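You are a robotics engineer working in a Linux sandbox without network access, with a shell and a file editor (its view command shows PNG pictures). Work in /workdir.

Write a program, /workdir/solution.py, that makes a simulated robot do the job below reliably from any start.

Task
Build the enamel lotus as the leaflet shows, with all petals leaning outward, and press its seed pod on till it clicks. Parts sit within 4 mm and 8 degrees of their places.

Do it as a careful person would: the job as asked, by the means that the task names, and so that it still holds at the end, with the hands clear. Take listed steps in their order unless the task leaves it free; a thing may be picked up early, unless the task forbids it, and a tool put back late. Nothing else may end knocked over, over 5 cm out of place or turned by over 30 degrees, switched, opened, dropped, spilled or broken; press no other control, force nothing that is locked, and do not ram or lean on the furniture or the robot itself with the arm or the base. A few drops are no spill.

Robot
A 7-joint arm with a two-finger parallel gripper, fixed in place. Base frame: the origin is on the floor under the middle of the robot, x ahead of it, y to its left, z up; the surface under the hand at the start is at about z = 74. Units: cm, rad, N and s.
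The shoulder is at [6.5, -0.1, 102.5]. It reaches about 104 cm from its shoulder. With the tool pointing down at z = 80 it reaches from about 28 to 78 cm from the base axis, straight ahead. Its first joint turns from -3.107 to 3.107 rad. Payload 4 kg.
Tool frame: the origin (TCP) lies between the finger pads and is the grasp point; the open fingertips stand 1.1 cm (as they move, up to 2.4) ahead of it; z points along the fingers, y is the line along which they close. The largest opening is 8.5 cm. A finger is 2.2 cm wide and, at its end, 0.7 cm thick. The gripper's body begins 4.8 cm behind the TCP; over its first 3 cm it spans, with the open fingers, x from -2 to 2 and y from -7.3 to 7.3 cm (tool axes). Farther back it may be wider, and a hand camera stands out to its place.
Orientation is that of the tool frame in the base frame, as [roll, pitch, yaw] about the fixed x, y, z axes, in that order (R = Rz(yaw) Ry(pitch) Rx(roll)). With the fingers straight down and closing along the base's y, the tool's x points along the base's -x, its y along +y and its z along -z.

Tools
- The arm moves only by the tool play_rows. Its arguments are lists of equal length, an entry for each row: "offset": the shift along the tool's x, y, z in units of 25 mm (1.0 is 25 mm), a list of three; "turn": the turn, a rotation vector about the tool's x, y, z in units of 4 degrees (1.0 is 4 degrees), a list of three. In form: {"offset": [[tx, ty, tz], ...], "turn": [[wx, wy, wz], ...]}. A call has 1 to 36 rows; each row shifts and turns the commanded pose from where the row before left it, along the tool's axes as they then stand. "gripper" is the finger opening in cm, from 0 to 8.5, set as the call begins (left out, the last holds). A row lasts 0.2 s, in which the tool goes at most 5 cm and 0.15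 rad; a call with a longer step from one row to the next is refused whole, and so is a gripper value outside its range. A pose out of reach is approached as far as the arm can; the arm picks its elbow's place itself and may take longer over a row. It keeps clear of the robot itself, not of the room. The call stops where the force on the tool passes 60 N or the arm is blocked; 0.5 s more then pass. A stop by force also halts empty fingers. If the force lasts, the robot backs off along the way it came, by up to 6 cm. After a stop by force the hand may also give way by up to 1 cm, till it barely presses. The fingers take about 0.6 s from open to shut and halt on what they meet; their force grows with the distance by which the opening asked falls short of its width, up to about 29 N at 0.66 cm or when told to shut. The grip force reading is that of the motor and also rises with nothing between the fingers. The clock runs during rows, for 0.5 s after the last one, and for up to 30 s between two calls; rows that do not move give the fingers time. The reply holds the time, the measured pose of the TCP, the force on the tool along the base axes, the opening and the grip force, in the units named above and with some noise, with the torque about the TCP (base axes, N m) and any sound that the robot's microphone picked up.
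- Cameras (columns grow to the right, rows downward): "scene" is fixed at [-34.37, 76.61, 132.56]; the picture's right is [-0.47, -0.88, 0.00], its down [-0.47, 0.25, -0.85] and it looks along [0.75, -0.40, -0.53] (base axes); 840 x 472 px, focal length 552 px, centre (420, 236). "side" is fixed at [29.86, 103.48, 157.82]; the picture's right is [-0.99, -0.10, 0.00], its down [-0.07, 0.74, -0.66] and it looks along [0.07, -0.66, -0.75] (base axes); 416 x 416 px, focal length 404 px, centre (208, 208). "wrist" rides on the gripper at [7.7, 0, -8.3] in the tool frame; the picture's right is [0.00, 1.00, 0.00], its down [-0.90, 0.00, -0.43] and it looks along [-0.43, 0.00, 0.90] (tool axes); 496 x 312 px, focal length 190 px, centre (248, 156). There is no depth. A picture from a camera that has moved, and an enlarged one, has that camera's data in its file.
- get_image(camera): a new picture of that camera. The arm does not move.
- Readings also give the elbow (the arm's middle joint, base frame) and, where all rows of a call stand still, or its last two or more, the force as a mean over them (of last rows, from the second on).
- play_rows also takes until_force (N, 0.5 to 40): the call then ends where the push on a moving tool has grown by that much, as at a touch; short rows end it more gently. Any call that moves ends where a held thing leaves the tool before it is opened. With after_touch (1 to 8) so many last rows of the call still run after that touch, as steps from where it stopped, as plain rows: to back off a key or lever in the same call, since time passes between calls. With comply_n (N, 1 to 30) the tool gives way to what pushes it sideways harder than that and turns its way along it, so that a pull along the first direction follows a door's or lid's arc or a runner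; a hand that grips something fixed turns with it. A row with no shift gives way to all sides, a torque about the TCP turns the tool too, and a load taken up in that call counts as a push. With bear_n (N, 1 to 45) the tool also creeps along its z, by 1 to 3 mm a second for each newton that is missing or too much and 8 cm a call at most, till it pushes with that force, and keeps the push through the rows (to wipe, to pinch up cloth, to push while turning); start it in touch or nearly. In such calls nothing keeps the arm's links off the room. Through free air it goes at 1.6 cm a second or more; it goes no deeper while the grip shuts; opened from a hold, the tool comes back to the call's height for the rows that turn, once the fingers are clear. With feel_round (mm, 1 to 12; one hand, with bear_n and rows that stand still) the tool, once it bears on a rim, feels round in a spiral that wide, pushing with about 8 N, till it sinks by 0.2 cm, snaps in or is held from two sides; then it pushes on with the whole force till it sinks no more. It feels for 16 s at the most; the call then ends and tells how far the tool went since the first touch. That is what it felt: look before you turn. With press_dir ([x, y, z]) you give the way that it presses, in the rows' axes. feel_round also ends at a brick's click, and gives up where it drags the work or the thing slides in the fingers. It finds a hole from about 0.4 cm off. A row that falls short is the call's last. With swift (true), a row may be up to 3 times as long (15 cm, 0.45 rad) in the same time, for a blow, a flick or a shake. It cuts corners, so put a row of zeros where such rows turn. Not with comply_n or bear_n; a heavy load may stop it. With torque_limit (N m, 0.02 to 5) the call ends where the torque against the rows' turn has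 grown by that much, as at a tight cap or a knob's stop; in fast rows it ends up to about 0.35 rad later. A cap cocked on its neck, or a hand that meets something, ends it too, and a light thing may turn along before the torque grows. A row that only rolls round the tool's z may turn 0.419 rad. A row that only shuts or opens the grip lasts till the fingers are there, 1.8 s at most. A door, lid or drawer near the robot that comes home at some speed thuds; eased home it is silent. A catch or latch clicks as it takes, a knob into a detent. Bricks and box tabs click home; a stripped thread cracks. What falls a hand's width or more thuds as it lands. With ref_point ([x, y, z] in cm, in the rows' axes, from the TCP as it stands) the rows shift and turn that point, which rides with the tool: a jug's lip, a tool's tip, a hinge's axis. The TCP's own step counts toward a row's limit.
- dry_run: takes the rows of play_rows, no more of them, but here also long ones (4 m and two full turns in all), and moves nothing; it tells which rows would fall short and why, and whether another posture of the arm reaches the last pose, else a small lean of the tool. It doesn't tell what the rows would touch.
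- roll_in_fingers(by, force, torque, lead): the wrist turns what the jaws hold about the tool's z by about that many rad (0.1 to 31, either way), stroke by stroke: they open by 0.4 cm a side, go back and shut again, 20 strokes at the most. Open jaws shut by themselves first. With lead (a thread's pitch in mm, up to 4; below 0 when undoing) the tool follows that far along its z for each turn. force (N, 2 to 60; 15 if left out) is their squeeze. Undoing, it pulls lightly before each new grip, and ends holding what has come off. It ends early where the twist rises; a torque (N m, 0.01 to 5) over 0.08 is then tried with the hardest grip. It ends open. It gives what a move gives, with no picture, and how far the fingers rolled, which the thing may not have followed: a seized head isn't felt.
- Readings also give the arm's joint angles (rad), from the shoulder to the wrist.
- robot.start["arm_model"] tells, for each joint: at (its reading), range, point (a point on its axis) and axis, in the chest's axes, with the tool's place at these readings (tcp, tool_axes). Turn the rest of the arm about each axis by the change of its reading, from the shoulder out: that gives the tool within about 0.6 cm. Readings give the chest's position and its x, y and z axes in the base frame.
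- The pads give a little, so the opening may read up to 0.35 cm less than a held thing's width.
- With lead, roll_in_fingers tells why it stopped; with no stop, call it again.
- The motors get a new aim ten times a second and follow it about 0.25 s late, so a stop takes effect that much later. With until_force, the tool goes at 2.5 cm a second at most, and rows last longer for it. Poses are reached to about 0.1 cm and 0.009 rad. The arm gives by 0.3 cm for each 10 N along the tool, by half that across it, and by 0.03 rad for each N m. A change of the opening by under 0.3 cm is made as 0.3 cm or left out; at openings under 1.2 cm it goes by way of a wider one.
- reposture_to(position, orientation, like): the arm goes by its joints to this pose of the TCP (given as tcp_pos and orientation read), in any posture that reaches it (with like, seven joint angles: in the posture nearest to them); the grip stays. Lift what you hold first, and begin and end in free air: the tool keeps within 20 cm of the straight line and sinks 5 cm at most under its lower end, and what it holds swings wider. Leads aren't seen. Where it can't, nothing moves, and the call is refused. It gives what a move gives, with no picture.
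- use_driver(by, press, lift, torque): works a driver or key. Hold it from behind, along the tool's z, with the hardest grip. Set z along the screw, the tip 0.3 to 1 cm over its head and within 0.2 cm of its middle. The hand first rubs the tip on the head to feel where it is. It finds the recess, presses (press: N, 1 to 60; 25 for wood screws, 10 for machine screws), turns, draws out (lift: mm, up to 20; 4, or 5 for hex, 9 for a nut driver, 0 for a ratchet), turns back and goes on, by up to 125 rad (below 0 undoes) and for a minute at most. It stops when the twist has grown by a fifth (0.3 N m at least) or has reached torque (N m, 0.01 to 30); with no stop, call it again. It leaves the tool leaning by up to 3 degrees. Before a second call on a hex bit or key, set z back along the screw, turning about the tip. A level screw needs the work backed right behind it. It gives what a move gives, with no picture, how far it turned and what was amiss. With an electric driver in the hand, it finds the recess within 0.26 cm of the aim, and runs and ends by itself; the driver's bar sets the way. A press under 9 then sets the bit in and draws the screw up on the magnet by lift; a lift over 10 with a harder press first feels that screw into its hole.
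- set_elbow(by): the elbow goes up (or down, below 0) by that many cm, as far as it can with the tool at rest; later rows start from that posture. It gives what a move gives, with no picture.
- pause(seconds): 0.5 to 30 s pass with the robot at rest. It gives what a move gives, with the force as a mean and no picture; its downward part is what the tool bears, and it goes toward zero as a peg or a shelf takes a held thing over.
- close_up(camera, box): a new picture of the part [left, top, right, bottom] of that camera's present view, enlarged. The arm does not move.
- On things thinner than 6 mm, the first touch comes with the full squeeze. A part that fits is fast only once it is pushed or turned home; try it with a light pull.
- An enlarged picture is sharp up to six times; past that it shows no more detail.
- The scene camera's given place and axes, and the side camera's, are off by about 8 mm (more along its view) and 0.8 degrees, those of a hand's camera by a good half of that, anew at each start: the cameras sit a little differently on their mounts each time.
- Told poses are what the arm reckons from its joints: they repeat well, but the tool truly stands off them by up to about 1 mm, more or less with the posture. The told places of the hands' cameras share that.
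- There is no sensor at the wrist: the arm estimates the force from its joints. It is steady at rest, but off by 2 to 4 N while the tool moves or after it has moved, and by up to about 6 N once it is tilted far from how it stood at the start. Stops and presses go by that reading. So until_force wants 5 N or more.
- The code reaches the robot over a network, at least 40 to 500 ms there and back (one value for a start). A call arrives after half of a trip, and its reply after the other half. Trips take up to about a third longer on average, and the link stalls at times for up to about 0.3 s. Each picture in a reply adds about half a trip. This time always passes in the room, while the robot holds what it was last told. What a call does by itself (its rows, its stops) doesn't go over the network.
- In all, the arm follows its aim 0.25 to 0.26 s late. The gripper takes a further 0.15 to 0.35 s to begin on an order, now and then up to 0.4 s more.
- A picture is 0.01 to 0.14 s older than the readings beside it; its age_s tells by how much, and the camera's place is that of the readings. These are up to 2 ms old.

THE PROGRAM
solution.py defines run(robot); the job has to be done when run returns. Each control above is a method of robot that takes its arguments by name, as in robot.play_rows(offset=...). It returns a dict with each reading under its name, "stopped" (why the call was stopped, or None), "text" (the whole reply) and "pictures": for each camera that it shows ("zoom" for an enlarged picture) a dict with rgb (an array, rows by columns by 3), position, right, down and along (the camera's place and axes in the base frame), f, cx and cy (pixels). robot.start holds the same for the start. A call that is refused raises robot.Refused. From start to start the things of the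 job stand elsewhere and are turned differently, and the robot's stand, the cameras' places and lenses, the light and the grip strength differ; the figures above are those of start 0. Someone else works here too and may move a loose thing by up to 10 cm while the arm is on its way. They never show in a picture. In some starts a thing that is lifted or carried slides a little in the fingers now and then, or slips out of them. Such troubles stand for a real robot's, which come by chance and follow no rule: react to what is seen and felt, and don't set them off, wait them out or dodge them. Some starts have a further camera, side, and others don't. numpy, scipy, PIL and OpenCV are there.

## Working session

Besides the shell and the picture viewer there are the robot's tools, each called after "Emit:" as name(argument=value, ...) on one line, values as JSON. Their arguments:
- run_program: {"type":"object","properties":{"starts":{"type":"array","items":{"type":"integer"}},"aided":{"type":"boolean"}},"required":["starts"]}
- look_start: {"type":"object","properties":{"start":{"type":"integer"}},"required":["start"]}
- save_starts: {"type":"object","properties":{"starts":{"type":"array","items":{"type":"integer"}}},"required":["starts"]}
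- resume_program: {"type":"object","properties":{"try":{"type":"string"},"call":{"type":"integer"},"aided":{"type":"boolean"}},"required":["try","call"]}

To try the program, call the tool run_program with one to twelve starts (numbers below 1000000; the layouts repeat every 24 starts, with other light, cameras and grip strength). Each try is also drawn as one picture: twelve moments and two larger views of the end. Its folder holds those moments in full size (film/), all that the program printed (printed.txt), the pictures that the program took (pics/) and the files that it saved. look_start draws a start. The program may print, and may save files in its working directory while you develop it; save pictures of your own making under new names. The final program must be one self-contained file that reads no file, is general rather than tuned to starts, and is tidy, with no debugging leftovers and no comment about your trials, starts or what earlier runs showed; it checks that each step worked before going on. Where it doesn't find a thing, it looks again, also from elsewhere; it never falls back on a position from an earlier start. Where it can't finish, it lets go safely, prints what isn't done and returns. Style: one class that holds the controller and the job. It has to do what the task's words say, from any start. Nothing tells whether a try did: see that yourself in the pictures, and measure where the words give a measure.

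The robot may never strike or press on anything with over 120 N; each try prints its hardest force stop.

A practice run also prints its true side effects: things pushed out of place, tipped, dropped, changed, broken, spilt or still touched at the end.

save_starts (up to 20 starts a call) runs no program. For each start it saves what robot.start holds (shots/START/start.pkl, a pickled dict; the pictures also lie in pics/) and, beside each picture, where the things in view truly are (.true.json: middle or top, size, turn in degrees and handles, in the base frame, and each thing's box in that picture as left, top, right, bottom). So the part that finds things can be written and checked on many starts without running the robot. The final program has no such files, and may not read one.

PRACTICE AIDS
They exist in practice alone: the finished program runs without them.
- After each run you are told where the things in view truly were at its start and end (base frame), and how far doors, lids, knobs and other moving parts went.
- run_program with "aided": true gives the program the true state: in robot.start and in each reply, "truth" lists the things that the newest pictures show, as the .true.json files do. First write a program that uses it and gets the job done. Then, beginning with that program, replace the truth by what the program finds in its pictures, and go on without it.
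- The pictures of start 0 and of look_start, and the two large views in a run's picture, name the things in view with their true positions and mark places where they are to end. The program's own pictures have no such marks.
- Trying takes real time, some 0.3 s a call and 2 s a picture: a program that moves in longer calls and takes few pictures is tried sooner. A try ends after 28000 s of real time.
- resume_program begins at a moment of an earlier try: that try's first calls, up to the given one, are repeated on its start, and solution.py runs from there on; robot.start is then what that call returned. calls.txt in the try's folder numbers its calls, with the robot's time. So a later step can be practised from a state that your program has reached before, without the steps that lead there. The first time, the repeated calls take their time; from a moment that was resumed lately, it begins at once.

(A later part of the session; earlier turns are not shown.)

```bash
cd /workdir; cat dev/c1.py dev/c2.py
```

```text
# ---------------------------------------------------------------- the controller and the job

class LotusBuilder:
    """Finds the stand and the parts, and builds the lotus. A setback is raised as RuntimeError."""

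    def __init__(self, robot):
        self.robot = robot
        self.chain = arm_chain(robot.start)
        self.reading = robot.start
        self.aim = tool_pose(robot.start)
        self.settled = True
        self.mount = np.eye(4)
        self.table = TABLE_HEIGHT
        self.plate = self.leaflet = self.top = self.held = None
        self.boards, self.parts, self.failed_grasps, self.drags = [], [], [], []
        self.flower, self.flower_in_doubt = set(), False

    # ------------------------------------------------------------ moving

    @property
    def tool(self):
        return tool_pose(self.reading)

    @property
    def hand(self):
        opening = float(np.clip(round(self.reading["grip_width"], 1), 0, WIDE_OPEN))
        return hand_boxes(opening, opening)

    def play(self, offsets, turns, **options):
        self.reading = self.robot.play_rows(offset=offsets, turn=turns, **options)
        self.settled = False

    def move(self, target, step=3.0, **options):
        """Goes straight to a pose. Tells whether it got there without a stop."""
        start = self.aim
        turn, shift = rot_vector(start[:3, :3].T @ target[:3, :3]), target[:3, 3] - start[:3, 3]
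        count = int(np.clip(np.ceil(max(np.linalg.norm(shift) / step, np.linalg.norm(turn) / 0.1)), 1, 36))
        offsets = [((start[:3, :3] @ rot(turn * k / count)).T @ shift / count / 2.5).tolist() for k in range(count)]
        self.play(offsets, [(turn / count / rad(4)).tolist()] * count, **options)
        arrived = (not self.reading["stopped"] and np.linalg.norm(self.tool[:3, 3] - target[:3, 3]) < 0.7
                   and turn_between(self.tool, target) < 0.05)
        self.aim = target if arrived else self.tool
        return arrived

    def grip(self, opening, rows=5):
        self.play([[0, 0, 0]] * rows, [[0, 0, 0]] * rows, gripper=float(opening))
        return self.reading["grip_width"]

    def headroom(self, T):
        """How far the hand, and what it holds, stays above all that may stand on the table."""
        points = self.hand.corners
        if self.held:
            points = np.vstack([points, apply(self.held.grip, MODELS[self.held.kind].body[::6])])
        points = apply(T, points)
        roof = np.full(len(points), self.table + 10.0)
        if self.plate is not None:
            roof[self.from_stand(points) < 13] = self.table + 15.5
        return min((points[:, 2] - roof).min(), self.room_clearance(points) - 2)

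    def room_clearance(self, points):
        """How far the points stay from the leaflet and from the walls round the table."""
        if self.top is None:
            return np.inf
        along = apply(inverse(self.top.frame), points)[:, 0]
        return min(leaflet_distance(self.leaflet, points).min() - 1.0,
                   along.min() - self.top.ends[0], self.top.ends[1] - along.max())

    def raised(self, T, rise):
        """A pose higher up, and nearer the robot where the arm would not reach that."""
        wrist = T[:3, 3] + rise * UP - WRIST_BACK * T[:3, 2] - self.chain.shoulder
        return shifted(T, rise * UP - max(0, np.linalg.norm(wrist) - 70) * 1.1 * level(heading(wrist)))

    def lifted(self, T):
        """The pose raised till the arm can travel from it."""
        for _ in range(8):
            missing = 1.0 - self.headroom(T)
            if missing < 0.05:
                break
            T = self.raised(T, min(missing, 3))
        return T

    def hub(self, q):
        """A posture over the table's near side, facing the same way as `q`."""
        return np.array([q[0], 0.25, 0, 1.4, 0, 1.3, np.clip(q[4] + q[6], -2.6, 2.6)])

    def travel(self, target, posture):
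        """Goes by the joints, clear of everything, to a pose in free air."""
        if self.headroom(self.aim) < 0.5:
            self.move(self.lifted(self.aim))
        here = np.array(self.reading["joint angles"])
        exact = solve_arm(self.chain, target, posture)
        posture = posture if exact is None else exact

        def worst(route):
            steps = [q for a, b in zip([here] + route, route)
                     for q in np.linspace(a, b, int(np.abs(b - a).max() / 0.08) + 2)[1:]]
            return min(self.headroom(forward(self.chain, q)[0]) for q in steps)

        routes = [[posture], [(here + posture) / 2 - [0, 0.2, 0, 0, 0, 0, 0], posture],
                  [self.hub((here + posture) / 2), posture], [self.hub(here), self.hub(posture), posture]]
        route = next((r for r in routes if worst(r) > -0.5), None) or max(routes, key=worst)
        for q in route[:-1]:
            self.reposture(forward(self.chain, q)[0], q)
        self.reposture(target, posture)

    def reposture(self, target, posture, splits=2):
        """One move by the joints. If refused it is halved, and at last left to the arm's own choice."""
        like = {"like": [float(angle) for angle in posture]} if splits >= 0 else {}
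        try:
            self.reading = self.robot.reposture_to(
                position=target[:3, 3].tolist(),
                orientation=Rotation.from_matrix(target[:3, :3]).as_euler("xyz").tolist(), **like)
        except self.robot.Refused as refusal:
            if splits < 0:
                raise RuntimeError(f"no way to a pose: {refusal}") from None
            if splits > 0:
                halfway = (np.array(self.reading["joint angles"]) + posture) / 2
                self.reposture(forward(self.chain, halfway)[0], halfway, splits - 1)
            self.reposture(target, posture, splits - 1)
        self.settled = False
        if self.reading["stopped"] or np.linalg.norm(self.tool[:3, 3] - target[:3, 3]) > 1.0:
            self.aim = self.tool
            raise RuntimeError("the arm was stopped on its way")
        self.aim = target

    # ------------------------------------------------------------ looking

    def look(self, point=None, half=None):
        """A wrist picture: the whole view, or enlarged to `half` cm above and below a point."""
        if not self.settled:
            self.reading = self.robot.pause(seconds=0.6)
            self.settled = True
            if np.linalg.norm(self.tool[:3, 3] - self.aim[:3, 3]) > 0.1 or turn_between(self.tool, self.aim) > 0.012:
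                self.aim = self.tool
        if point is None:
            picture = self.robot.get_image(camera="wrist")["pictures"]["wrist"]
        else:
            lens = self.robot.start["pictures"]["wrist"]
            size = np.array(lens["rgb"].shape[1::-1])
            local = apply(inverse(self.tool @ WRIST_CAMERA @ self.mount), point)
            depth = max(local[2], 2.0)
            reach = size / 2 * np.clip(2 * lens["f"] * half / depth / size[1], 1 / 6, 0.95)
            middle = np.clip(lens["f"] * local[:2] / depth + [lens["cx"], lens["cy"]], reach, size - reach)
            box = np.r_[middle - reach, middle + reach].round().astype(int).tolist()
            picture = self.robot.close_up(camera="wrist", box=box)["pictures"]["zoom"]
        return make_view(picture, self.mount, self.hand)

    def stand_off(self, target, distance, side, slant, spin, above=0.28):
        """Takes the camera to look at a point, as nearly as it can in the way asked. Tells whether it could.

        `side` and `spin` count from the heading toward the robot.
        """
        toward = heading(self.chain.shoulder - target)
        changes = grid(*[0.15 * np.arange(-4, 5)] * 2, [0.0, 0.25, 0.5])
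        for change in changes[np.argsort(np.linalg.norm(changes, axis=1), kind="stable")]:
            lean = slant * level(toward + side) + change[0] * level(toward) + change[1] * level(toward + np.pi / 2)
            T = looking_pose(target, distance, heading(lean), np.linalg.norm(lean),
                             toward + spin * (1 - 2 * change[2]), above)
            posture = posture_along(self.chain, [T]) if self.headroom(T) > -0.5 else None
            if posture is not None:
                self.travel(T, posture)
                return True
        return False

    # ------------------------------------------------------------ finding the stand

    def sight_plate(self, centre):
        """Looks closely at the plate near `centre`; gives the view and the plate's pose, or None."""
        view = self.look(centre, 10)
        plate, share = fit_outline([view], match_slots(view, centre), STAND_OUTLINE, FINE[:3] * 2 + FINE, UPRIGHT)
        return (view, plate) if share > 0.5 else None

    def find_stand(self):
        middle = np.r_[self.chain.shoulder[:2] + [45, 0], self.table + PLATE_HEIGHT]
        views = [make_view(picture) for picture in self.robot.start["pictures"].values()]
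        for bearing in (0, 0.7, -0.7, 1.4, -1.4, None):
            for centre in green_discs(views, middle, 80):
                if self.stand_off(centre, 34, 0, 0.1, 0):
                    for disc in green_discs([self.look()], centre, 16)[:1]:
                        sighting = self.sight_plate(disc)
                        if sighting:
                            self.plate = sighting[1]
                            return
            if bearing is not None:
                self.stand_off(np.r_[self.chain.shoulder[:2], self.table] + 52 * level(bearing), 48, 0, 0.2, 0)
                views = [self.look()]
        raise RuntimeError("the stand was not found")

    def calibrate(self):
        """Learns the wrist camera's mount, and the table's height, from the stand's slots."""
        for _ in range(3):
            self.find_stand()
            sightings = []
            for distance, side, slant, spin in ((23, 0, 0.3, 0), (23, -1.2, 0.1, -1.3), (40, -1.2, 0.2, -1.6),
                                                (23, 0.6, 0.45, -2.5), (23, 3.1, 0.2, 0), (23, -0.6, 0.45, 2.5),
                                                (40, 1.2, 0.2, 1.6), (23, 1.2, 0.1, 1.3)):
                if self.stand_off(self.plate[:3, 3], distance, side, slant, spin, above=0.05):
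                    sightings.append(self.sight_plate(self.plate[:3, 3]))
            sightings = [sighting for sighting in sightings if sighting]
            if len(sightings) >= 5:
                mount, plate, miss = solve_mount(sightings, self.reading["grip_width"])
                if miss < 0.06:
                    self.mount, self.plate, self.table = mount, plate, plate[2, 3] - PLATE_HEIGHT
                    return
        raise RuntimeError("the wrist camera could not be calibrated on the stand")

    # ------------------------------------------------------------ finding the rest

    def survey_room(self):
        """Finds the table's edges, the leaflet and the two boards. Gives the views that it took."""
        foot = np.r_[self.chain.shoulder[:2], self.table]
        stand = self.plate[:3, 3] - PLATE_HEIGHT * UP
        views = []
        for spread in (0.55, 0.9, 0.3):
            for bearing, reach, distance, slant, above in ((spread, 68, 54, 0.22, 0.2), (0, 68, 54, 0.22, 0.2),
                                                           (0, 85, 60, 0.6, 0.1), (-spread, 68, 54, 0.22, 0.2)):
                if self.stand_off(foot + reach * level(heading(stand - foot) + bearing), distance, 0, slant, 0, above):
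                    views.append(self.look())
            top = find_table(views, stand)
            along, inward, yaw = top.frame[:3, 0], top.frame[:3, 1], heading(top.frame[:, 0])
            leaflet, likeness = find_leaflet(views, stand + 35 * inward, yaw)
            boards = [fit_outline(views, find_board(views, stand + side * 30 * along + 5 * inward, 22, yaw)[0],
                                  BOARD_OUTLINE, (1.2, 1.0) + COARSE[:5], ON_TABLE) for side in (-1, 1)]
            if likeness > 0.5 and min(share for _, share in boards) > 0.5:
                self.top, self.leaflet, self.boards = top, leaflet, [T for T, _ in boards]
                return views
        raise RuntimeError("the boards and the leaflet were not all found")

    def views_round(self, centre, half):
        """Views of a place from three sides, enlarged to `half` cm round it."""
        return [self.look(centre, half) for side, spin in ((-1.9, -1.2), (0, 0), (1.9, 1.2))
                if self.stand_off(centre, 19 + half, side, 0.4, spin)]

    # ------------------------------------------------------------ planning

    def floor(self, points, margin=0.0):
        """The height of the table, board, rack or plate under each point; `margin` widens the last three."""
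        heights = np.full(len(points), self.table)
        for board in self.boards:
            local = apply(inverse(board), points)
            on_felt = np.abs(local[:, :2]).max(1) < BOARD_HALF + margin
            heights += np.where(in_rack(local, margin), RACK_HEIGHT, FELT_HEIGHT * on_felt)
        return heights + PLATE_HEIGHT * (self.from_stand(points) < PLATE_RADIUS + margin)

    def from_stand(self, points):
        return np.linalg.norm(points[..., :2] - self.plate[:2, 3], axis=-1)

    def rack_slots(self, board):
        return [board @ flat_pose((x, y, RACK_HEIGHT), side * np.pi / 2) for x, y in RACK_SLOTS for side in (1, -1)]

    def settle(self, part, way=UP):
        """Shifts a part's measured pose along `way` till it rests on what is under it."""
        body, origin = body_points([part]), part.pose[:3, 3]
        slots = [T[:3, 3] for board in self.boards for T in self.rack_slots(board)]
        slot = min(slots, key=lambda p: np.linalg.norm(p - origin))
        if np.linalg.norm(slot - origin) < 0.8 and part.pose[2, 2] > 0.95:
            rise = slot[2] - origin[2]
        else:
            skin = BODY_RADIUS * (part.kind != "pod")
            rise = np.clip(0, *((self.floor(body, margin) - body[:, 2]).max() + skin for margin in (-0.4, 0.2)))
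        if -0.55 < rise < 0.8:
            part.pose = shifted(part.pose, rise * way / max(way[2], 0.5))

    def seated_parts(self, but=None):
        return [Record(kind=key[0], pose=self.plate @ SEATS[key]) for key in sorted(self.flower) if key != but]

    def other_points(self, skip=None):
        return body_points([part for part in self.parts if part is not skip] + self.seated_parts())

    def obstacles(self, near, radius, skip=None):
        """Points on the parts, the boards and the stand round a place."""
        points = np.vstack([self.other_points(skip), apply(self.plate, STAND_POINTS),
                            *(apply(board, BOARD_POINTS) for board in self.boards)])
        return points[np.linalg.norm(points - near, axis=1) < radius]

    def gaps(self, T, hand, points):
        """How far the hand's boxes stay from the points, and how far its corners stay over the floor."""
        corners, local = apply(T, hand.corners), apply(inverse(T), points)
        local = local[((local > hand.corners.min(0) - 1) & (local < hand.corners.max(0) + 1)).all(1)]
        apart = box_distances(hand, local).min(1, initial=1.0) - BODY_RADIUS
        return apart, (corners[:, 2] - self.floor(corners)).reshape(-1, 8).min(1)

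    def hand_gap(self, T, hand, points):
        """The least room that the fingers have; below 0 too where the rest of the hand has under 0.5 cm."""
        gaps = np.minimum(*self.gaps(T, hand, points))
        return min(gaps[:4].min(), gaps[4:].min() - 0.5, self.room_clearance(apply(T, hand.corners)) - 2)

    def grasps(self, part, near=None):
        """The ways in which the fingers get at a part, best first; with `near`, those like that tool pose."""
        points = self.obstacles(middle(part), 9, part)
        found = []
        for hold in holds(part.kind):
            R = part.pose[:3, :3] @ hold.R
            tilt = angle_between(R[:, 2], -UP)
            if tilt > 1.0 or abs(R[2, 1]) > 0.55 or (near is not None and min(
                    angle_between(R[:, 2], near[:3, 2]) + angle_between(sign * R[:, 1], near[:3, 1])
                    for sign in (1, -1)) > 0.4):
                continue
            shut = round(2 * hold.contacts[0, 1], 1)
            hand = finger_boxes(round(shut + JAW_GAP, 1), shut)
            level_with = pose(R, apply(part.pose, hold.tips) - fingertip(shut) * R[:, 2])
            corners = apply(level_with, hand.corners)
            depth = min(1.3, (corners[:, 2] - self.floor(corners) - 0.06).min() / -R[2, 2])
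            around = np.vstack([points, apply(part.pose, hold.wings)])
            while firmness(hold.contacts, depth) > 0.15:
                T = shifted(level_with, depth * R[:, 2])
                apart = self.gaps(T, hand, around)[0].min()
                if apart > 0.03:
                    worth = firmness(hold.contacts, depth) - hold.cost - 0.12 * tilt ** 2 + 0.5 * min(apart - 0.3, 0)
                    for turned in (T, T @ flat_pose((0, 0, 0), np.pi)):
                        doubt = sum(0.4 * (turn_between(turned, bad) < 0.3) for bad in self.failed_grasps
                                    if np.linalg.norm(bad[:3, 3] - T[:3, 3]) < 1.5)
                        found.append(Record(part=part, tool=turned, shut=shut, worth=worth - doubt,
                                            grip=inverse(turned) @ part.pose))
                    if depth < 0.75 or part.kind == "large":
                        break
                    depth = 0.65
                depth -= 0.15
        return sorted(found, key=lambda grasp: -grasp.worth)

    def grasp_posture(self, grasp):
        """The posture from which the arm can carry out a grasp, or None."""
        T = grasp.tool
        if plain_posture(self.chain, T) is None:
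            return None
        hand = hand_boxes(round(grasp.shut + JAW_GAP, 1), grasp.shut)
        points = self.obstacles(T[:3, 3], 30, grasp.part)[::2]
        back = shifted(T, -BACK_OFF * T[:3, 2])
        path = [self.raised(back, 6), back, T, shifted(T, 3 * UP)]
        if min(self.hand_gap(step, hand, points) for step in path + [self.raised(T, 10)]) < 0:
            return None
        return posture_along(self.chain, path)

    def goals(self, kind, skip=None):
        """The free places where a part of this kind may go, each with a cost.

        They are on the stand, in a rack, on the table, or, for the pod, on its end on the table.
        """
        spins, body, goals = rad(np.arange(0, 360, 15)), MODELS[kind].body, []

        def add(on, key, poses, costs):
            out = np.linalg.norm(poses[0][:2, 3] - self.chain.shoulder[:2])
            detour = DETOUR[on] + (on != "stand") * 0.01 * max(0, abs(out - 55) - 7)
            points = self.obstacles(poses[0][:3, 3], 26, skip)
            goals.extend(Record(on=on, key=key, pose=T, points=points, cost=detour + cost) for T, cost in zip(poses, costs))

        if kind == "pod":
            add("stand", (kind, 0), [self.plate @ flat_pose(POD_SEAT * UP, spin) for spin in spins], 0 * spins)
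        else:
            for k, slot in enumerate(slot_poses(kind)):
                if (kind, k) not in self.flower:
                    add("stand", (kind, k), [self.plate @ slot], [0])
            loose = cKDTree(self.other_points(skip))
            for k, board in enumerate(self.boards):
                for T in self.rack_slots(board):
                    if min(loose.query(apply(T, body) + rise * UP)[0].min() for rise in (0, 3)) > 1.5:
                        add("rack", k, [T], [0])
        for spot in self.free_spots(skip):
            inward = heading(self.chain.shoulder - spot)
            for T, cost in laid_down(kind):
                add("table", None, [flat_pose(spot, inward + spin) @ T for spin in spins[::2]],
                    cost + 0.1 * np.abs(np.abs(spins[::2] - np.pi) - 2.0))
            if kind == "pod":
                add("end", None, [flat_pose(spot, spin) for spin in spins], 0 * spins)
        return goals

    def free_spots(self, skip=None):
        """A few level places with free room round them, within easy reach."""
        spots = apply(self.top.frame, grid(np.arange(self.top.ends[0] + 16, self.top.ends[1] - 16, 2.0),
                                           np.arange(10, 42, 2.0), [0.0]))
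        spots[:, 2] = self.floor(spots)
        room = cKDTree(self.obstacles(spots.mean(0), 200, skip)[:, :2]).query(spots[:, :2])[0]
        room = np.minimum(room, np.minimum(leaflet_distance(self.leaflet, spots) - 8,
                                           self.from_stand(spots) - 14))
        worth = np.minimum(room, 7) - 0.15 * np.abs(np.linalg.norm(spots[:, :2] - self.chain.shoulder[:2], axis=1) - 55)
        found = []
        while len(found) < 3 and worth.max() > 0:
            found.append(spots[worth.argmax()])
            worth[np.linalg.norm(spots - found[-1], axis=1) < 12] = 0
        return found

    def placing(self, grip, shut, goal, least):
        """What it is worth to put a part held like this at a goal, and the posture for it; None if under `least`."""
        T = goal.pose @ inverse(grip)
        tilt = angle_between(T[:3, 2], -UP)
        worth = -goal.cost - 0.12 * tilt ** 2
        pressing = goal.on == "stand" and goal.key[0] == "pod"
        if worth <= least or tilt > (0.2 if pressing else 1.25) or plain_posture(self.chain, T) is None:
            return None
        hand = hand_boxes(round(shut + RELEASE_GAP, 1), shut)
        gap = self.hand_gap(T, hand, goal.points)
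        if gap > -0.05:
            gap = min(gap, *(self.hand_gap(shifted(T, rise * UP), hand, goal.points) for rise in (1.2, 3, 7)))
        worth += 0.0 if goal.on == "table" else 1.5 * min(gap - 0.25, 0)
        if gap < (-0.05 if goal.on == "stand" else 0.03) or worth <= least:
            return None
        posture = posture_along(self.chain, [self.raised(T, 10), shifted(T, 3 * UP), T])
        return None if posture is None else Record(goal=goal, worth=worth, posture=posture)

    def best_placing(self, grip, shut, goals, least=-9.0):
        best = None
        for goal in sorted(goals, key=lambda goal: goal.cost):
            if -goal.cost <= least:
                break
            best = self.placing(grip, shut, goal, least) or best
            least = best.worth if best else least
        return best

    def covered(self, part):
        """Whether another part lies in the way up."""
        others = self.other_points(part)
        body = body_points([part])
        return len(others) and min(cKDTree(others).query(body + rise * UP)[0].min() for rise in (0.8, 1.5, 2.5, 4)) < 0.25

    def plan(self, parts, near=None):
        """The best grasp of one of these parts, with a place to take it to; or None."""
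        best = None
        for part in parts:
            goals = self.goals(part.kind, part)
            for goal in goals:
                goal.cost += goal.on == part.came_to
            hindrance = 1.5 * self.covered(part)
            for grasp in self.grasps(part, near):
                least = (best.worth if best else -9.0) + 0.01 - grasp.worth + hindrance
                if least >= 0:
                    break
                posture = self.grasp_posture(grasp)
                placing = None if posture is None else self.best_placing(grasp.grip, grasp.shut, goals, least)
                if placing:
                    best = Record(grasp=grasp, posture=posture, goal=placing.goal,
                                  worth=grasp.worth + placing.worth - hindrance)
        return best

    def plan_drag(self, part):
        """How the shut fingertips can draw a part into the open: their pose, the posture and the shift; or None."""
        body, spot = body_points([part]), middle(part)
        spot[2] = body[np.linalg.norm(body[:, :2] - spot[:2], axis=1) < 1.3, 2].max() + BODY_RADIUS
        points = self.obstacles(spot, 40, part)
        beside = cKDTree(points[points[:, 2] > body[:, 2].min() + 0.2, :2])
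        inward = self.chain.shoulder - spot
        far = np.clip(np.linalg.norm(inward[:2]) - 60, -10, 15) / 7
        inward = heading(inward)

        def worth(way):
            steps = [body + share * DRAG_LENGTH * way for share in (0.2, 0.5, 1.0)]
            room = sum(min(beside.query(step[:, :2])[0].min(), 2.5) for step in steps)
            blocked = sum(np.mean(self.floor(step) > step[:, 2] + 0.1) for step in steps)
            cramped = max(0, 12 - self.room_clearance(steps[-1]))
            tried = sum(max(0, way @ old) ** 4 for place, old in self.drags if np.linalg.norm(place - spot) < 1.5)
            return room - 30 * blocked - 0.5 * cramped - 3 * tried + far * way @ level(inward)

        way = max((level(angle) for angle in rad(np.arange(0, 360, 15))), key=worth)
        for tilt, side, spin in product((0, 0.25, 0.5, 0.75), (0, 0.8, -0.8, 1.6, -1.6), (0, 0.8, -0.8, 1.6, -1.6)):
            R = rot(tilt * level(inward + side + np.pi / 2)) @ rot([0, 0, inward + spin]) @ rot([0, np.pi, 0])
            T = pose(R, spot - fingertip(0.0) * R[:, 2])
            path = [self.raised(T, 12), shifted(T, BACK_OFF * UP), T, shifted(T, DRAG_LENGTH * way)]
            if min(self.hand_gap(step, hand_boxes(0.0, 0.0), points) for step in path) > -0.15:
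                posture = posture_along(self.chain, path)
                if posture is not None:
                    return Record(part=part, spot=spot, tool=T, posture=posture, way=way)
        return None
```

```bash
cd /workdir; cat dev/c3.py dev/dbg.py dev/podfirst.py
```

```text
    # ------------------------------------------------------------ keeping track of the parts

    def examine(self, centre, half):
        """Looks at a place on the table from three sides and renews what is known of the boards and parts there."""
        centre = np.r_[centre[:2], self.table]
        views = self.views_round(centre, half)
        for k, board in enumerate(self.boards):
            if np.linalg.norm(board[:3, 3] - centre) < half + BOARD_HALF:
                self.boards[k] = self.sight_board(views, board)

        def here(point):
            return (np.linalg.norm(point[:2] - centre[:2]) < 1.25 * half and point[2] < self.table + PLATE_HEIGHT
                    and self.from_stand(point) > 5 and leaflet_distance(self.leaflet, point[None])[0] > 0.5)

        return self.note_parts(views, self.table + np.arange(0.3, 6, 0.5), here)

    def sight_board(self, views, board):
        """A board's pose by these views. It is sought round about where it doesn't show in its place."""
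        others = self.other_points()
        T, share = fit_outline(views, board, BOARD_OUTLINE, COARSE, ON_TABLE, others)
        if share < 0.35:
            T = find_board(views, board[:3, 3], 12, heading(board[:, 0]))[0]
            T, share = fit_outline(views, T, BOARD_OUTLINE, (1.2, 1.0) + COARSE, ON_TABLE, others)
        return T if share > 0.5 and sum(in_frame(view, T[None, :3, 3])[0] for view in views) else board

    def note_parts(self, views, heights, here):
        """Replaces the loose parts that are `here` by those that the views show. Gives the doubtful places."""
        elsewhere = [part for part in self.parts if not here(middle(part))]
        found, doubts = find_parts(views, heights, here, elsewhere + self.seated_parts())
        for part in found:
            self.settle(part)
            part.came_to = next((old.came_to for old in self.parts
                                 if np.linalg.norm(middle(old) - middle(part)) < 2.5), None)
        self.parts = elsewhere + found
        return doubts

    def count(self, kind):
        return sum(part.kind == kind for part in self.parts + self.seated_parts())

    def search(self, kinds):
        """Goes over the table till all parts of these kinds are accounted for."""
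        stand = apply(inverse(self.top.frame), self.plate[:3, 3])[0]
        places = [(board[:3, 3], 21) for board in self.boards]
        places += [(apply(self.top.frame, [stand + x, y, 0]), 21) for y in (14, 38) for x in (0, -24, 24, -50, 50)]
        while places and any(self.count(kind) < WANTED[kind] for kind in kinds):
            centre, half = places.pop(0)
            doubts = self.examine(centre, half)
            if half > 20:
                places[1:1] = [(doubt, 9) for doubt in doubts[:1]]

    def renew(self, view, part):
        """Fits a part and its neighbours anew to a close view. Tells whether it lies as it was thought to."""
        for other in sorted(self.parts, key=lambda p: np.linalg.norm(middle(p) - middle(part))):
            if np.linalg.norm(middle(other) - middle(part)) < 9:
                fit = fit_part([view], other.kind, other.pose, self.other_points(other), COARSE[1:] + FINE[2:])
                if fit.share > 0.55 and alike(fit, other, 0.9, 0.25):
                    other.pose = fit.pose
                    self.settle(other, unit(view.camera[:3, 3] - middle(other)))
                elif other is part:
                    return False
        return True

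    # ------------------------------------------------------------ keeping track of the flower

    def next_kind(self):
        """The kind of part that the leaflet asks for next, or None."""
        return next((kind for kind, k in SEATS if (kind, k) not in self.flower), None)

    def is_seated(self, views, key, tolerance=0.4):
        seat = Record(kind=key[0], pose=self.plate @ SEATS[key])
        others = body_points(self.parts + self.seated_parts(but=key))
        fit = fit_part(views, seat.kind, seat.pose, others, COARSE[2:] + FINE[2:])
        return fit.share > 0.45 and alike(fit, seat, tolerance, tolerance / 2.5)

    def sight_stand(self, views, hidden):
        """Corrects the plate's pose by these views. Tells whether the stand is where it was."""
        plate, share = fit_outline(views, self.plate, plate_outline(self.flower), FINE, ON_TABLE, hidden)
        if share > 0.5:
            self.plate = plate
        return share > 0.5 or any(self.is_seated(views, key, 0.6) for key in sorted(self.flower))

    def follow_stand(self):
        """Finds the stand again after it was moved: by the petals on it, or by its plate."""
        last = self.plate[:3, 3]
        found = find_parts(self.views_round(last, 18), last[2] + np.arange(0.5, 3, 0.5),
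                           lambda point: self.from_stand(point) < 20)[0]
        plates = [part.pose @ inverse(SEATS[part.kind, 0]) for part in found
                  if part.kind in PETALS and part.pose[2, 2] > 0.96 and abs(part.pose[2, 3] - last[2]) < 0.7]
        if plates:
            yaw = np.angle(sum(np.exp(5j * heading(T[:, 0])) for T in plates)) / 5
            self.plate = flat_pose(np.r_[np.median([T[:2, 3] for T in plates], axis=0), last[2]], yaw)
        else:
            self.find_stand()
            self.plate[2, 3] = last[2]
        self.flower = set()

    def inspect_flower(self):
        """Looks at the stand from three sides, and notes what sits in its place and what lies loose on it."""
        views = self.views_round(self.plate[:3, 3] + 2 * UP, 10)
        if not self.sight_stand(views, self.other_points()):
            self.follow_stand()
            views = self.views_round(self.plate[:3, 3] + 2 * UP, 10)
        for _ in range(2):
            self.flower = {key for key in SEATS if self.is_seated(views, key)}
        self.sight_stand(views, self.other_points())
        self.note_parts(views, self.plate[2, 3] + np.arange(0.3, 8, 0.6),
                        lambda point: self.from_stand(point) < 11 and point[2] > self.plate[2, 3])
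        self.flower_in_doubt = False

    # ------------------------------------------------------------ the part in the fingers

    def look_at_held(self, also=None):
        """A close view of the part in the fingers, with room for a place near it."""
        held = self.held
        centre = apply(self.tool @ held.grip, 0.8 * MODELS[held.kind].middle)
        return self.look(centre if also is None else (3 * centre + also) / 4, 5.5)

    def fit_held(self, view):
        """How the part lies in the fingers, by its painted edges in one view."""
        held = self.held
        if self.reading["grip_width"] < 0.3:
            raise RuntimeError("the part has left the fingers")
        pads = (fingertip(held.shut) - 0.5) * UP
        best = Record(share=0.0)
        for slide, pitch in product(((0, 0, 0), (0, 0, 0.8), (0.8, 0, 0), (-0.8, 0, 0)),
                                    (0, 0.3, -0.3, 0.6, -0.6, 1.0, -1.0, 1.5, -1.5)):
            R = rot([0, pitch, 0])
            start = view.tool @ pose(R, pads - R @ pads + slide) @ held.grip
            best = max(best, fit_part([view], held.kind, start), key=lambda fit: fit.share)
            if best.share > 0.7 or (best.share > 0.55 and pitch < 0):
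                break
        if best.share < 0.5:
            raise RuntimeError("the part in the fingers can't be made out")
        return inverse(view.tool) @ best.pose

    def sight_held(self, view):
        """Measures how the part lies in the fingers, by this view and the last two if it has not slid since."""
        held, rough, view = self.held, self.fit_held(view), from_tool(view)
        eye = apply(inverse(rough), view.camera[:3, 3])
        edges = OUTLINES[held.kind](eye)[0]
        slid = np.abs(project(view, apply(rough, edges)) - project(view, apply(held.rough, edges))).max()
        held.views = [view] + (held.views[:2] if slid * np.linalg.norm(eye) / view.f < 0.12 else [])
        held.rough = rough
        held.grip = shifted(fit_outline(held.views, rough, CLOSE_OUTLINES[held.kind], CLOSE)[0], held.error)

    def held_points(self):
        return apply(self.tool @ self.held.grip, MODELS[self.held.kind].body)

    def holding_at(self, goal, rise):
        """The tool's pose that holds the part so far over a goal."""
        return shifted(goal.pose, rise * UP) @ inverse(self.held.grip)

    # ------------------------------------------------------------ taking

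    def go(self, target, **options):
        if not self.move(target, **options):
            raise RuntimeError("the hand did not get where it was sent")

    def come_near(self, part, hover, posture):
        """Takes the hand to a pose near a part and looks. Tells whether the part is still there."""
        self.travel(self.lifted(hover), posture)
        self.go(hover, until_force=12)
        if self.renew(self.look(middle(part), 7), part):
            return True
        self.look_again(middle(part), 14)
        return False

    def look_again(self, place, half):
        self.flower_in_doubt |= bool(self.from_stand(place) < 11)
        self.examine(place, half)

    def fetch(self, kind):
        """Takes up the part of this kind that is best to be had, or draws one into the open."""
        if not any(part.kind == kind for part in self.parts):
            self.search([kind])
        parts = [part for part in self.parts if part.kind == kind]
        if not parts:
            self.flower_in_doubt = True
            raise RuntimeError(f"a {NAMES[kind]} is not to be found")
        plan = self.plan(parts)
        drag = None if plan and plan.worth > LEAST_WORTH else next(filter(None, map(self.plan_drag, parts)), None)
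        if drag and (plan is None or sum(np.linalg.norm(spot - drag.spot) < 5 for spot, _ in self.drags) < 2):
            self.drag(drag)
        elif plan:
            self.take(plan)
        else:
            self.look_again(middle(parts[0]), 9)
            raise RuntimeError(f"no {NAMES[kind]} can be got at")

    def take(self, plan):
        grasp, part = plan.grasp, plan.grasp.part
        self.grip(grasp.shut + JAW_GAP)
        tried = grasp.tool
        if not self.come_near(part, shifted(tried, -BACK_OFF * tried[:3, 2]), plan.posture):
            return
        plan = self.plan([part], near=tried)
        self.failed_grasps.append(tried)
        if plan is None:
            return
        grasp = plan.grasp
        self.go(shifted(grasp.tool, -2.5 * grasp.tool[:3, 2]), gripper=grasp.shut + JAW_GAP)
        self.move(grasp.tool, step=0.4, until_force=8)
        width = self.grip(0) if np.linalg.norm(self.tool[:3, 3] - grasp.tool[:3, 3]) < 0.25 else 0.0
        if not grasp.shut - 0.7 < width < grasp.shut + 0.6:
            self.let_go(grasp.shut + JAW_GAP)
            self.look_again(middle(part), 9)
            raise RuntimeError(f"the fingers did not close on the {NAMES[part.kind]}")
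        self.parts = [other for other in self.parts if other is not part]
        grip = inverse(self.tool) @ part.pose
        self.held = Record(kind=part.kind, shut=grasp.shut, grip=grip, rough=grip, views=[], error=np.zeros(3),
                           came_from=part.came_to, setbacks=0)
        self.go(shifted(self.aim, 3 * UP), step=0.5)
        self.failed_grasps.pop()
        self.go(self.lifted(self.aim))

    def drag(self, drag):
        """Puts the shut fingertips lightly on a part and draws it along."""
        self.grip(0)
        if not self.come_near(drag.part, shifted(drag.tool, BACK_OFF * UP), drag.posture):
            return
        self.drags.append((drag.spot, drag.way))
        self.go(shifted(drag.tool, 0.8 * UP), until_force=8)
        self.move(shifted(drag.tool, -0.8 * UP), step=0.1, until_force=5)
        self.move(shifted(self.aim, DRAG_LENGTH * drag.way), step=0.25, bear_n=5,
                  press_dir=(self.aim[:3, :3].T @ -UP).tolist())
        self.aim = self.tool
        self.go(shifted(self.aim, 3 * UP), step=0.6)
        self.look_again(drag.spot + DRAG_LENGTH / 2 * drag.way, 9)

    def let_go(self, opening):
        """Opens the fingers a little and draws them back."""
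        self.grip(min(opening, WIDE_OPEN))
        self.held = None
        self.move(shifted(self.aim, -2.0 * self.aim[:3, 2]), step=0.5)
        self.move(shifted(self.aim, (2 - BACK_OFF) * self.aim[:3, 2]), step=1.5)

    # ------------------------------------------------------------ placing

    def deliver(self):
        """Takes the part in the fingers to the best place that its hold allows."""
        held = self.held
        if held.setbacks > 3:
            self.put_away()
            return
        self.sight_held(self.look_at_held())
        goals = self.goals(held.kind)
        if held.setbacks > 1 or self.flower_in_doubt or held.kind != self.next_kind():
            goals = [goal for goal in goals if goal.on == "table"]
        for goal in goals:
            goal.cost += goal.on == held.came_from
        placing = self.best_placing(held.grip, held.shut, goals)
        if placing is None:
            self.put_away()
            return
        goal = placing.goal
        self.travel(self.lifted(self.holding_at(goal, 5)), placing.posture)
        self.sight_held(self.look_at_held())
        if goal.on in ("table", "end"):
            self.set_down(goal)
            return
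        self.sight_goal(goal)
        if held.kind == "pod":
            self.press_on(goal)
        else:
            self.insert(goal)
        self.let_go(self.reading["grip_width"] + RELEASE_GAP + 0.1)
        if goal.on == "rack":
            self.parts.append(Record(kind=held.kind, pose=goal.pose, came_to="rack"))
        else:
            self.flower.add(goal.key)
            view = self.look(apply(goal.pose, MODELS[held.kind].middle), 6.5)
            self.flower_in_doubt = not self.is_seated([view], goal.key, 0.6) or self.next_kind() != held.kind

    def sight_goal(self, goal):
        """Corrects a goal by where the stand or the rack shows from above it."""
        view = self.look(goal.pose[:3, 3], 11)
        hidden = np.vstack([self.other_points(), self.held_points()])
        if goal.on == "stand":
            local = inverse(self.plate) @ goal.pose
            if not self.sight_stand([view], hidden):
                self.flower_in_doubt = True
                raise RuntimeError("the stand is not where it was")
            goal.pose = self.plate @ local
        else:
            board = self.boards[goal.key]
            T, share = fit_outline([view], board, BOARD_OUTLINE, COARSE[1:] + FINE[2:], ON_TABLE, hidden)
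            if share < 0.35:
                self.held.setbacks += 1
                raise RuntimeError("the rack is not where it was")
            goal.pose, self.boards[goal.key] = T @ inverse(board) @ goal.pose, T

    def line_up(self, goal, height):
        """Brings the part's lower end to just over a slot or the peg, looking as it goes."""
        for rise in (2.2, 0.9):
            self.go(self.holding_at(goal, height + rise), step=1.2, until_force=10)
            view = self.look_at_held(goal.pose[:3, 3])
            self.sight_held(view)
            if self.held.kind in PETALS:
                hidden = np.vstack([self.other_points(), self.held_points()])
                T, share = fit_outline([view], goal.pose, SLOT_OUTLINE, FINE, (0, 0, 0, 1, 1, 0), hidden)
                goal.pose = T if share > 0.75 else goal.pose

    def push_tab(self, goal, depth, aside, force):
        """Lowers the tab into its slot. Gives the depth that it has reached by the picture."""
        held = self.held
        self.move(shifted(self.holding_at(goal, TAB_LENGTH - depth), aside), step=0.15, until_force=force)
        view = self.look_at_held(goal.pose[:3, 3])
        slid = apply(self.fit_held(view), TAB_END) - apply(held.rough, TAB_END)
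        return goal.pose[2, 3] - apply(view.tool, apply(held.grip, TAB_END) + slid)[2]

    def insert(self, goal):
        """Puts the petal's tab into a slot.

        One view tells least how far away the tab is. Where it meets the surface, the touch tells that.
        """
        held, touch = self.held, None
        for nudge in ((0, 0), (0, 0), (0.2, 0), (-0.2, 0), (0, 0.17), (0, -0.17), (0.38, 0), (-0.38, 0)):
            self.line_up(goal, TAB_LENGTH)
            if touch is not None:
                end = apply(held.grip, TAB_END)
                ray = unit(end - held.views[0].camera[:3, 3])
                error = (goal.pose[2, 3] - apply(touch, end)[2]) / min(touch[2, :3] @ ray, -0.5)
                error = np.clip(error, -0.4, 0.4) * ray
                held.grip, held.error = shifted(held.grip, error), held.error + error
            aside = goal.pose[:3, :2] @ nudge
            self.go(shifted(self.holding_at(goal, TAB_LENGTH + 0.45), aside), step=0.5)
            depth = self.push_tab(goal, 0.8, aside, 6)
            if depth > 0.5 and self.push_tab(goal, TAB_LENGTH - 0.05, aside, 10) > 1.0:
                return
            touch, held.views = (self.tool if depth < 0.4 else None), []
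            self.go(shifted(self.aim, 1.5 * UP), step=0.4)
        raise RuntimeError("the tab does not find its slot")

    def press_on(self, goal):
        """Presses the pod onto its peg till it clicks."""
        self.line_up(goal, PEG_HEIGHT)
        self.go(self.holding_at(goal, PEG_HEIGHT + 0.3), step=0.5)
        down = (self.aim[:3, :3].T @ -UP).tolist()
        self.play([[0, 0, 0]] * 3, [[0, 0, 0]] * 3, bear_n=25, feel_round=5, press_dir=down)
        self.aim = self.tool
        self.sight_held(self.look_at_held())

    def set_down(self, goal):
        kind = self.held.kind
        self.go(self.holding_at(goal, 2.5), until_force=10)
        self.sight_held(self.look_at_held())
        self.go(self.holding_at(goal, 1.0), step=1.0)
        self.move(self.holding_at(goal, 0.0), step=0.2, until_force=6)
        self.let_go(self.reading["grip_width"] + JAW_GAP)
        self.parts.append(Record(kind=kind, pose=goal.pose, came_to=goal.on))
        if goal.on == "table":
            self.examine(middle(self.parts[-1]), 8)

    def put_away(self):
        """Lowers whatever the fingers hold, however it lies in them, onto a free spot and lets go."""
        for spot in self.free_spots():
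            T = pose(rot([0, 0, heading(self.chain.shoulder - spot)]) @ rot([0, np.pi, 0]),
                     spot + (fingertip(0.0) + 0.3) * UP)
            posture = posture_along(self.chain, [shifted(T, 18 * UP), T])
            if posture is not None:
                self.travel(shifted(T, 18 * UP), posture)
                self.move(shifted(T, 7 * UP))
                self.move(T, step=0.3, until_force=6)
                self.let_go(self.reading["grip_width"] + 2)
                self.examine(spot, 10)
                return
        raise RuntimeError("there is no free spot for the part")

    # ------------------------------------------------------------ the job

    def recover(self):
        """After a setback: gets clear, and looks for the part if it has fallen."""
        place = self.tool[:3, 3]
        self.move(self.lifted(self.aim), step=1.5)
        if self.held and self.grip(0) < 0.3:
            self.held = None
            self.flower_in_doubt |= bool(self.from_stand(place) < 20)
            self.examine(place, 16)
        elif self.held:
            self.held.setbacks += 1

    def build(self):
        """Works through the leaflet. It ends with the flower checked, or when steps bring no more progress."""
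        self.calibrate()
        self.survey_room()
        self.search(MODELS)
        most, idle, troubled = 0, 0, False
        while idle < PATIENCE:
            try:
                if troubled:
                    troubled = False
                    self.recover()
                elif self.held:
                    self.deliver()
                elif self.flower_in_doubt:
                    self.inspect_flower()
                elif self.next_kind():
                    self.fetch(self.next_kind())
                else:
                    return
            except RuntimeError as setback:
                print(f"Setback: {setback}.")
                troubled = True
            idle = 0 if len(self.flower) > most else idle + 1
            most = max(most, len(self.flower))
        raise RuntimeError("repeated attempts brought no progress")


import pickle, time, traceback, builtins
np.set_printoptions(precision=2, suppress=True, linewidth=200)
def ds(T): return f"{T[:3,3]} {Rotation.from_matrix(T[:3,:3]).as_euler('xyz',degrees=True).round(1)}"
class Stop(Exception): pass
class Dbg(LotusBuilder):
    tag = ''; limit = 9999; maxset = 7
    def __init__(self, robot):
        self.log = []; self.lines = []; self.short = []; self.states = []; self.t0 = time.time(); self.nset = 0
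        super().__init__(robot)
    def note(self, *a): self.lines.append(f"{self.reading['time_s']:.0f} v{len(self.log)-1} " + ' '.join(str(x) for x in a))
    def look(self, point=None, half=None):
        v = super().look(point, half)
        self.log.append(dict(tag=self.tag, rgb=v.rgb.astype('u1'), f=v.f, centre=v.centre, told=v.told, mount=self.mount, gain=1, grip=self.reading['grip_width'], t=self.reading['time_s'], truth=self.reading.get('truth'), fits=[]))
        return v
    def play(self, offsets, turns, **o):
        super().play(offsets, turns, **o); r = self.reading
        snd = [l for l in r['text'].split('\n') if any(w in l.lower() for w in ('sound', 'click', 'thud', 'heard', 'since'))]
        if r['stopped'] or snd or 'bear_n' in o or o.get('gripper') == 0 or o.get('until_force', 99) < 10:
            self.note('  play', {k: v for k, v in o.items() if k != 'press_dir'}, 'stop:', str(r['stopped'])[:75], 'F', r['contact_force'], 'w', r['grip_width'], 'z', r['tcp_pos'][2], *snd)
    def reposture(self, *a, **k):
        try: super().reposture(*a, **k)
        except RuntimeError: self.note('  reposture', self.reading['stopped'], self.reading['tcp_pos']); raise
    def tagged(name):
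        def f(self, *a, **k):
            old, self.tag = self.tag, name
            if name in ('fetch', 'deliver', 'inspect_flower'):
                self.states.append(dict(v=len(self.log), name=name, held=self.held and Record(**{**vars(self.held), 'views': []}), **{k: pickle.loads(pickle.dumps(getattr(self, k))) for k in ('parts', 'flower', 'plate', 'boards', 'failed_grasps', 'drags')}))
                if len(self.states) > self.limit or self.nset > self.maxset: raise Stop()
            if name in ('insert', 'set_down', 'press_on'): self.short.append(self.held.kind[0] + a[0].on[0].upper() + 'c' * int(self.held.shut < 2)); self.note(name, self.held.kind, a[0].on, a[0].key, ds(a[0].pose), 'tilt %d' % np.degrees(angle_between(self.tool[:3, 2], -UP)))
            if name in ('drag', 'put_away', 'follow_stand'): self.short.append(name.upper()); self.note(name, *([a[0].spot, a[0].way] if a else []))
            try:
                r = getattr(LotusBuilder, name)(self, *a, **k)
                if name in ('examine', 'inspect_flower'): self.note(name, *a, ' '.join('%s%.2f' % (p.kind[0], getattr(p, 'share', 0)) for p in self.parts), 'flower', len(self.flower)); self.short.append(name[0])
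                return r
            except RuntimeError as e:
                if name in ('fetch', 'deliver', 'recover', 'inspect_flower'): self.note('SETBACK', e); self.short.append('!'); self.nset += 1
                raise
            finally: self.tag = old
        return f
    for _n in ('calibrate', 'survey_room', 'examine', 'fetch', 'deliver', 'insert', 'set_down', 'press_on', 'inspect_flower', 'drag', 'put_away', 'follow_stand', 'recover'):
        locals()[_n] = tagged(_n)
    def plan(self, parts, near=None):
        p = super().plan(parts, near)
        if p:
            g = p.grasp; m = MODELS[g.part.kind]
            self.note('plan' if near is None else ' replan', g.part.kind, middle(g.part), '->', p.goal.on, 'shut', g.shut, 'worth %.2f %.2f' % (g.worth, p.worth), 'tilt %d' % np.degrees(angle_between(g.tool[:3, 2], -UP)), 'grip', ds(g.grip))
        else: self.note('plan NONE'); self.short.append('0')
        return p
    def renew(self, view, part):
        old = part.pose; ok = super().renew(view, part); self.log[-1]['fits'].append((part.kind, part.pose))
        self.note(' renew', ok, middle(part) - apply(old, MODELS[part.kind].middle), '%.1f' % np.degrees(turn_between(old, part.pose)))
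        if not ok: self.short.append('?')
        return ok
    def sight_held(self, view):
        old = self.held.grip; super().sight_held(view); h = self.held; T = view.tool @ h.grip; self.log[-1]['fits'].append((h.kind, T))
        self.note('  held n%d %.2f' % (len(h.views), fit_part([view], h.kind, view.tool @ h.rough, (), FINE[-1:]).share), 'tab moved', apply(h.grip, TAB_END) - apply(old, TAB_END), 'turn', np.degrees(rot_vector(h.grip[:3, :3] @ old[:3, :3].T)).round(1), 'vs rough', apply(h.grip, TAB_END) - apply(h.rough, TAB_END), 'err', h.error)
    def sight_goal(self, goal):
        old = goal.pose; super().sight_goal(goal); self.note('  goal', (inverse(old) @ goal.pose)[:2, 3], '%.1f' % np.degrees(turn_between(old, goal.pose)))
    def line_up(self, goal, h):
        old = goal.pose; super().line_up(goal, h); self.note('  slot', (inverse(old) @ goal.pose)[:2, 3])
    def push_tab(self, goal, depth, aside, force):
        d = super().push_tab(goal, depth, aside, force); self.note('  push', depth, 'reached %.2f' % d); self.log[-1]['fits'].append((self.held.kind, self.tool @ self.held.grip))
        if d < depth - .33: self.short[-1] += 'x'
        return d
    def is_seated(self, views, key, tolerance=0.4):
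        ok = super().is_seated(views, key, tolerance)
        if key in self.flower or ok:
            seat = self.plate @ SEATS[key]; fit = fit_part(views, key[0], seat, body_points(self.parts + self.seated_parts(but=key)), COARSE[2:] + FINE[2:])
            l = f"{key} {ok} {fit.share:.2f} {ds(inverse(seat) @ fit.pose)}"
            if not any(l in x for x in self.lines[-12:]): self.note('  seated', l)
        return ok
    def dump(self, **more):
        open('notes.txt', 'w').write('\n'.join(self.lines) + '\n')
        pickle.dump(dict(views=self.log, states=self.states, mount=self.mount, plate=self.plate, boards=self.boards, top=self.top, leaflet=self.leaflet,
                         start={k: v for k, v in self.robot.start.items() if k != 'pictures'}, **more), open('log.pkl', 'wb'))
def run(robot):
    b = Dbg(robot)
    try: b.build()
    except Stop: print('STOP')
    except Exception: print(traceback.format_exc()[-500:])
    print(' '.join(b.short), 'flower', len(b.flower), 'real', round(time.time() - b.t0)); b.dump()
Dbg.next_kind = lambda self: None if ('pod',0) in self.flower else 'pod'
Dbg.maxset = 3
```

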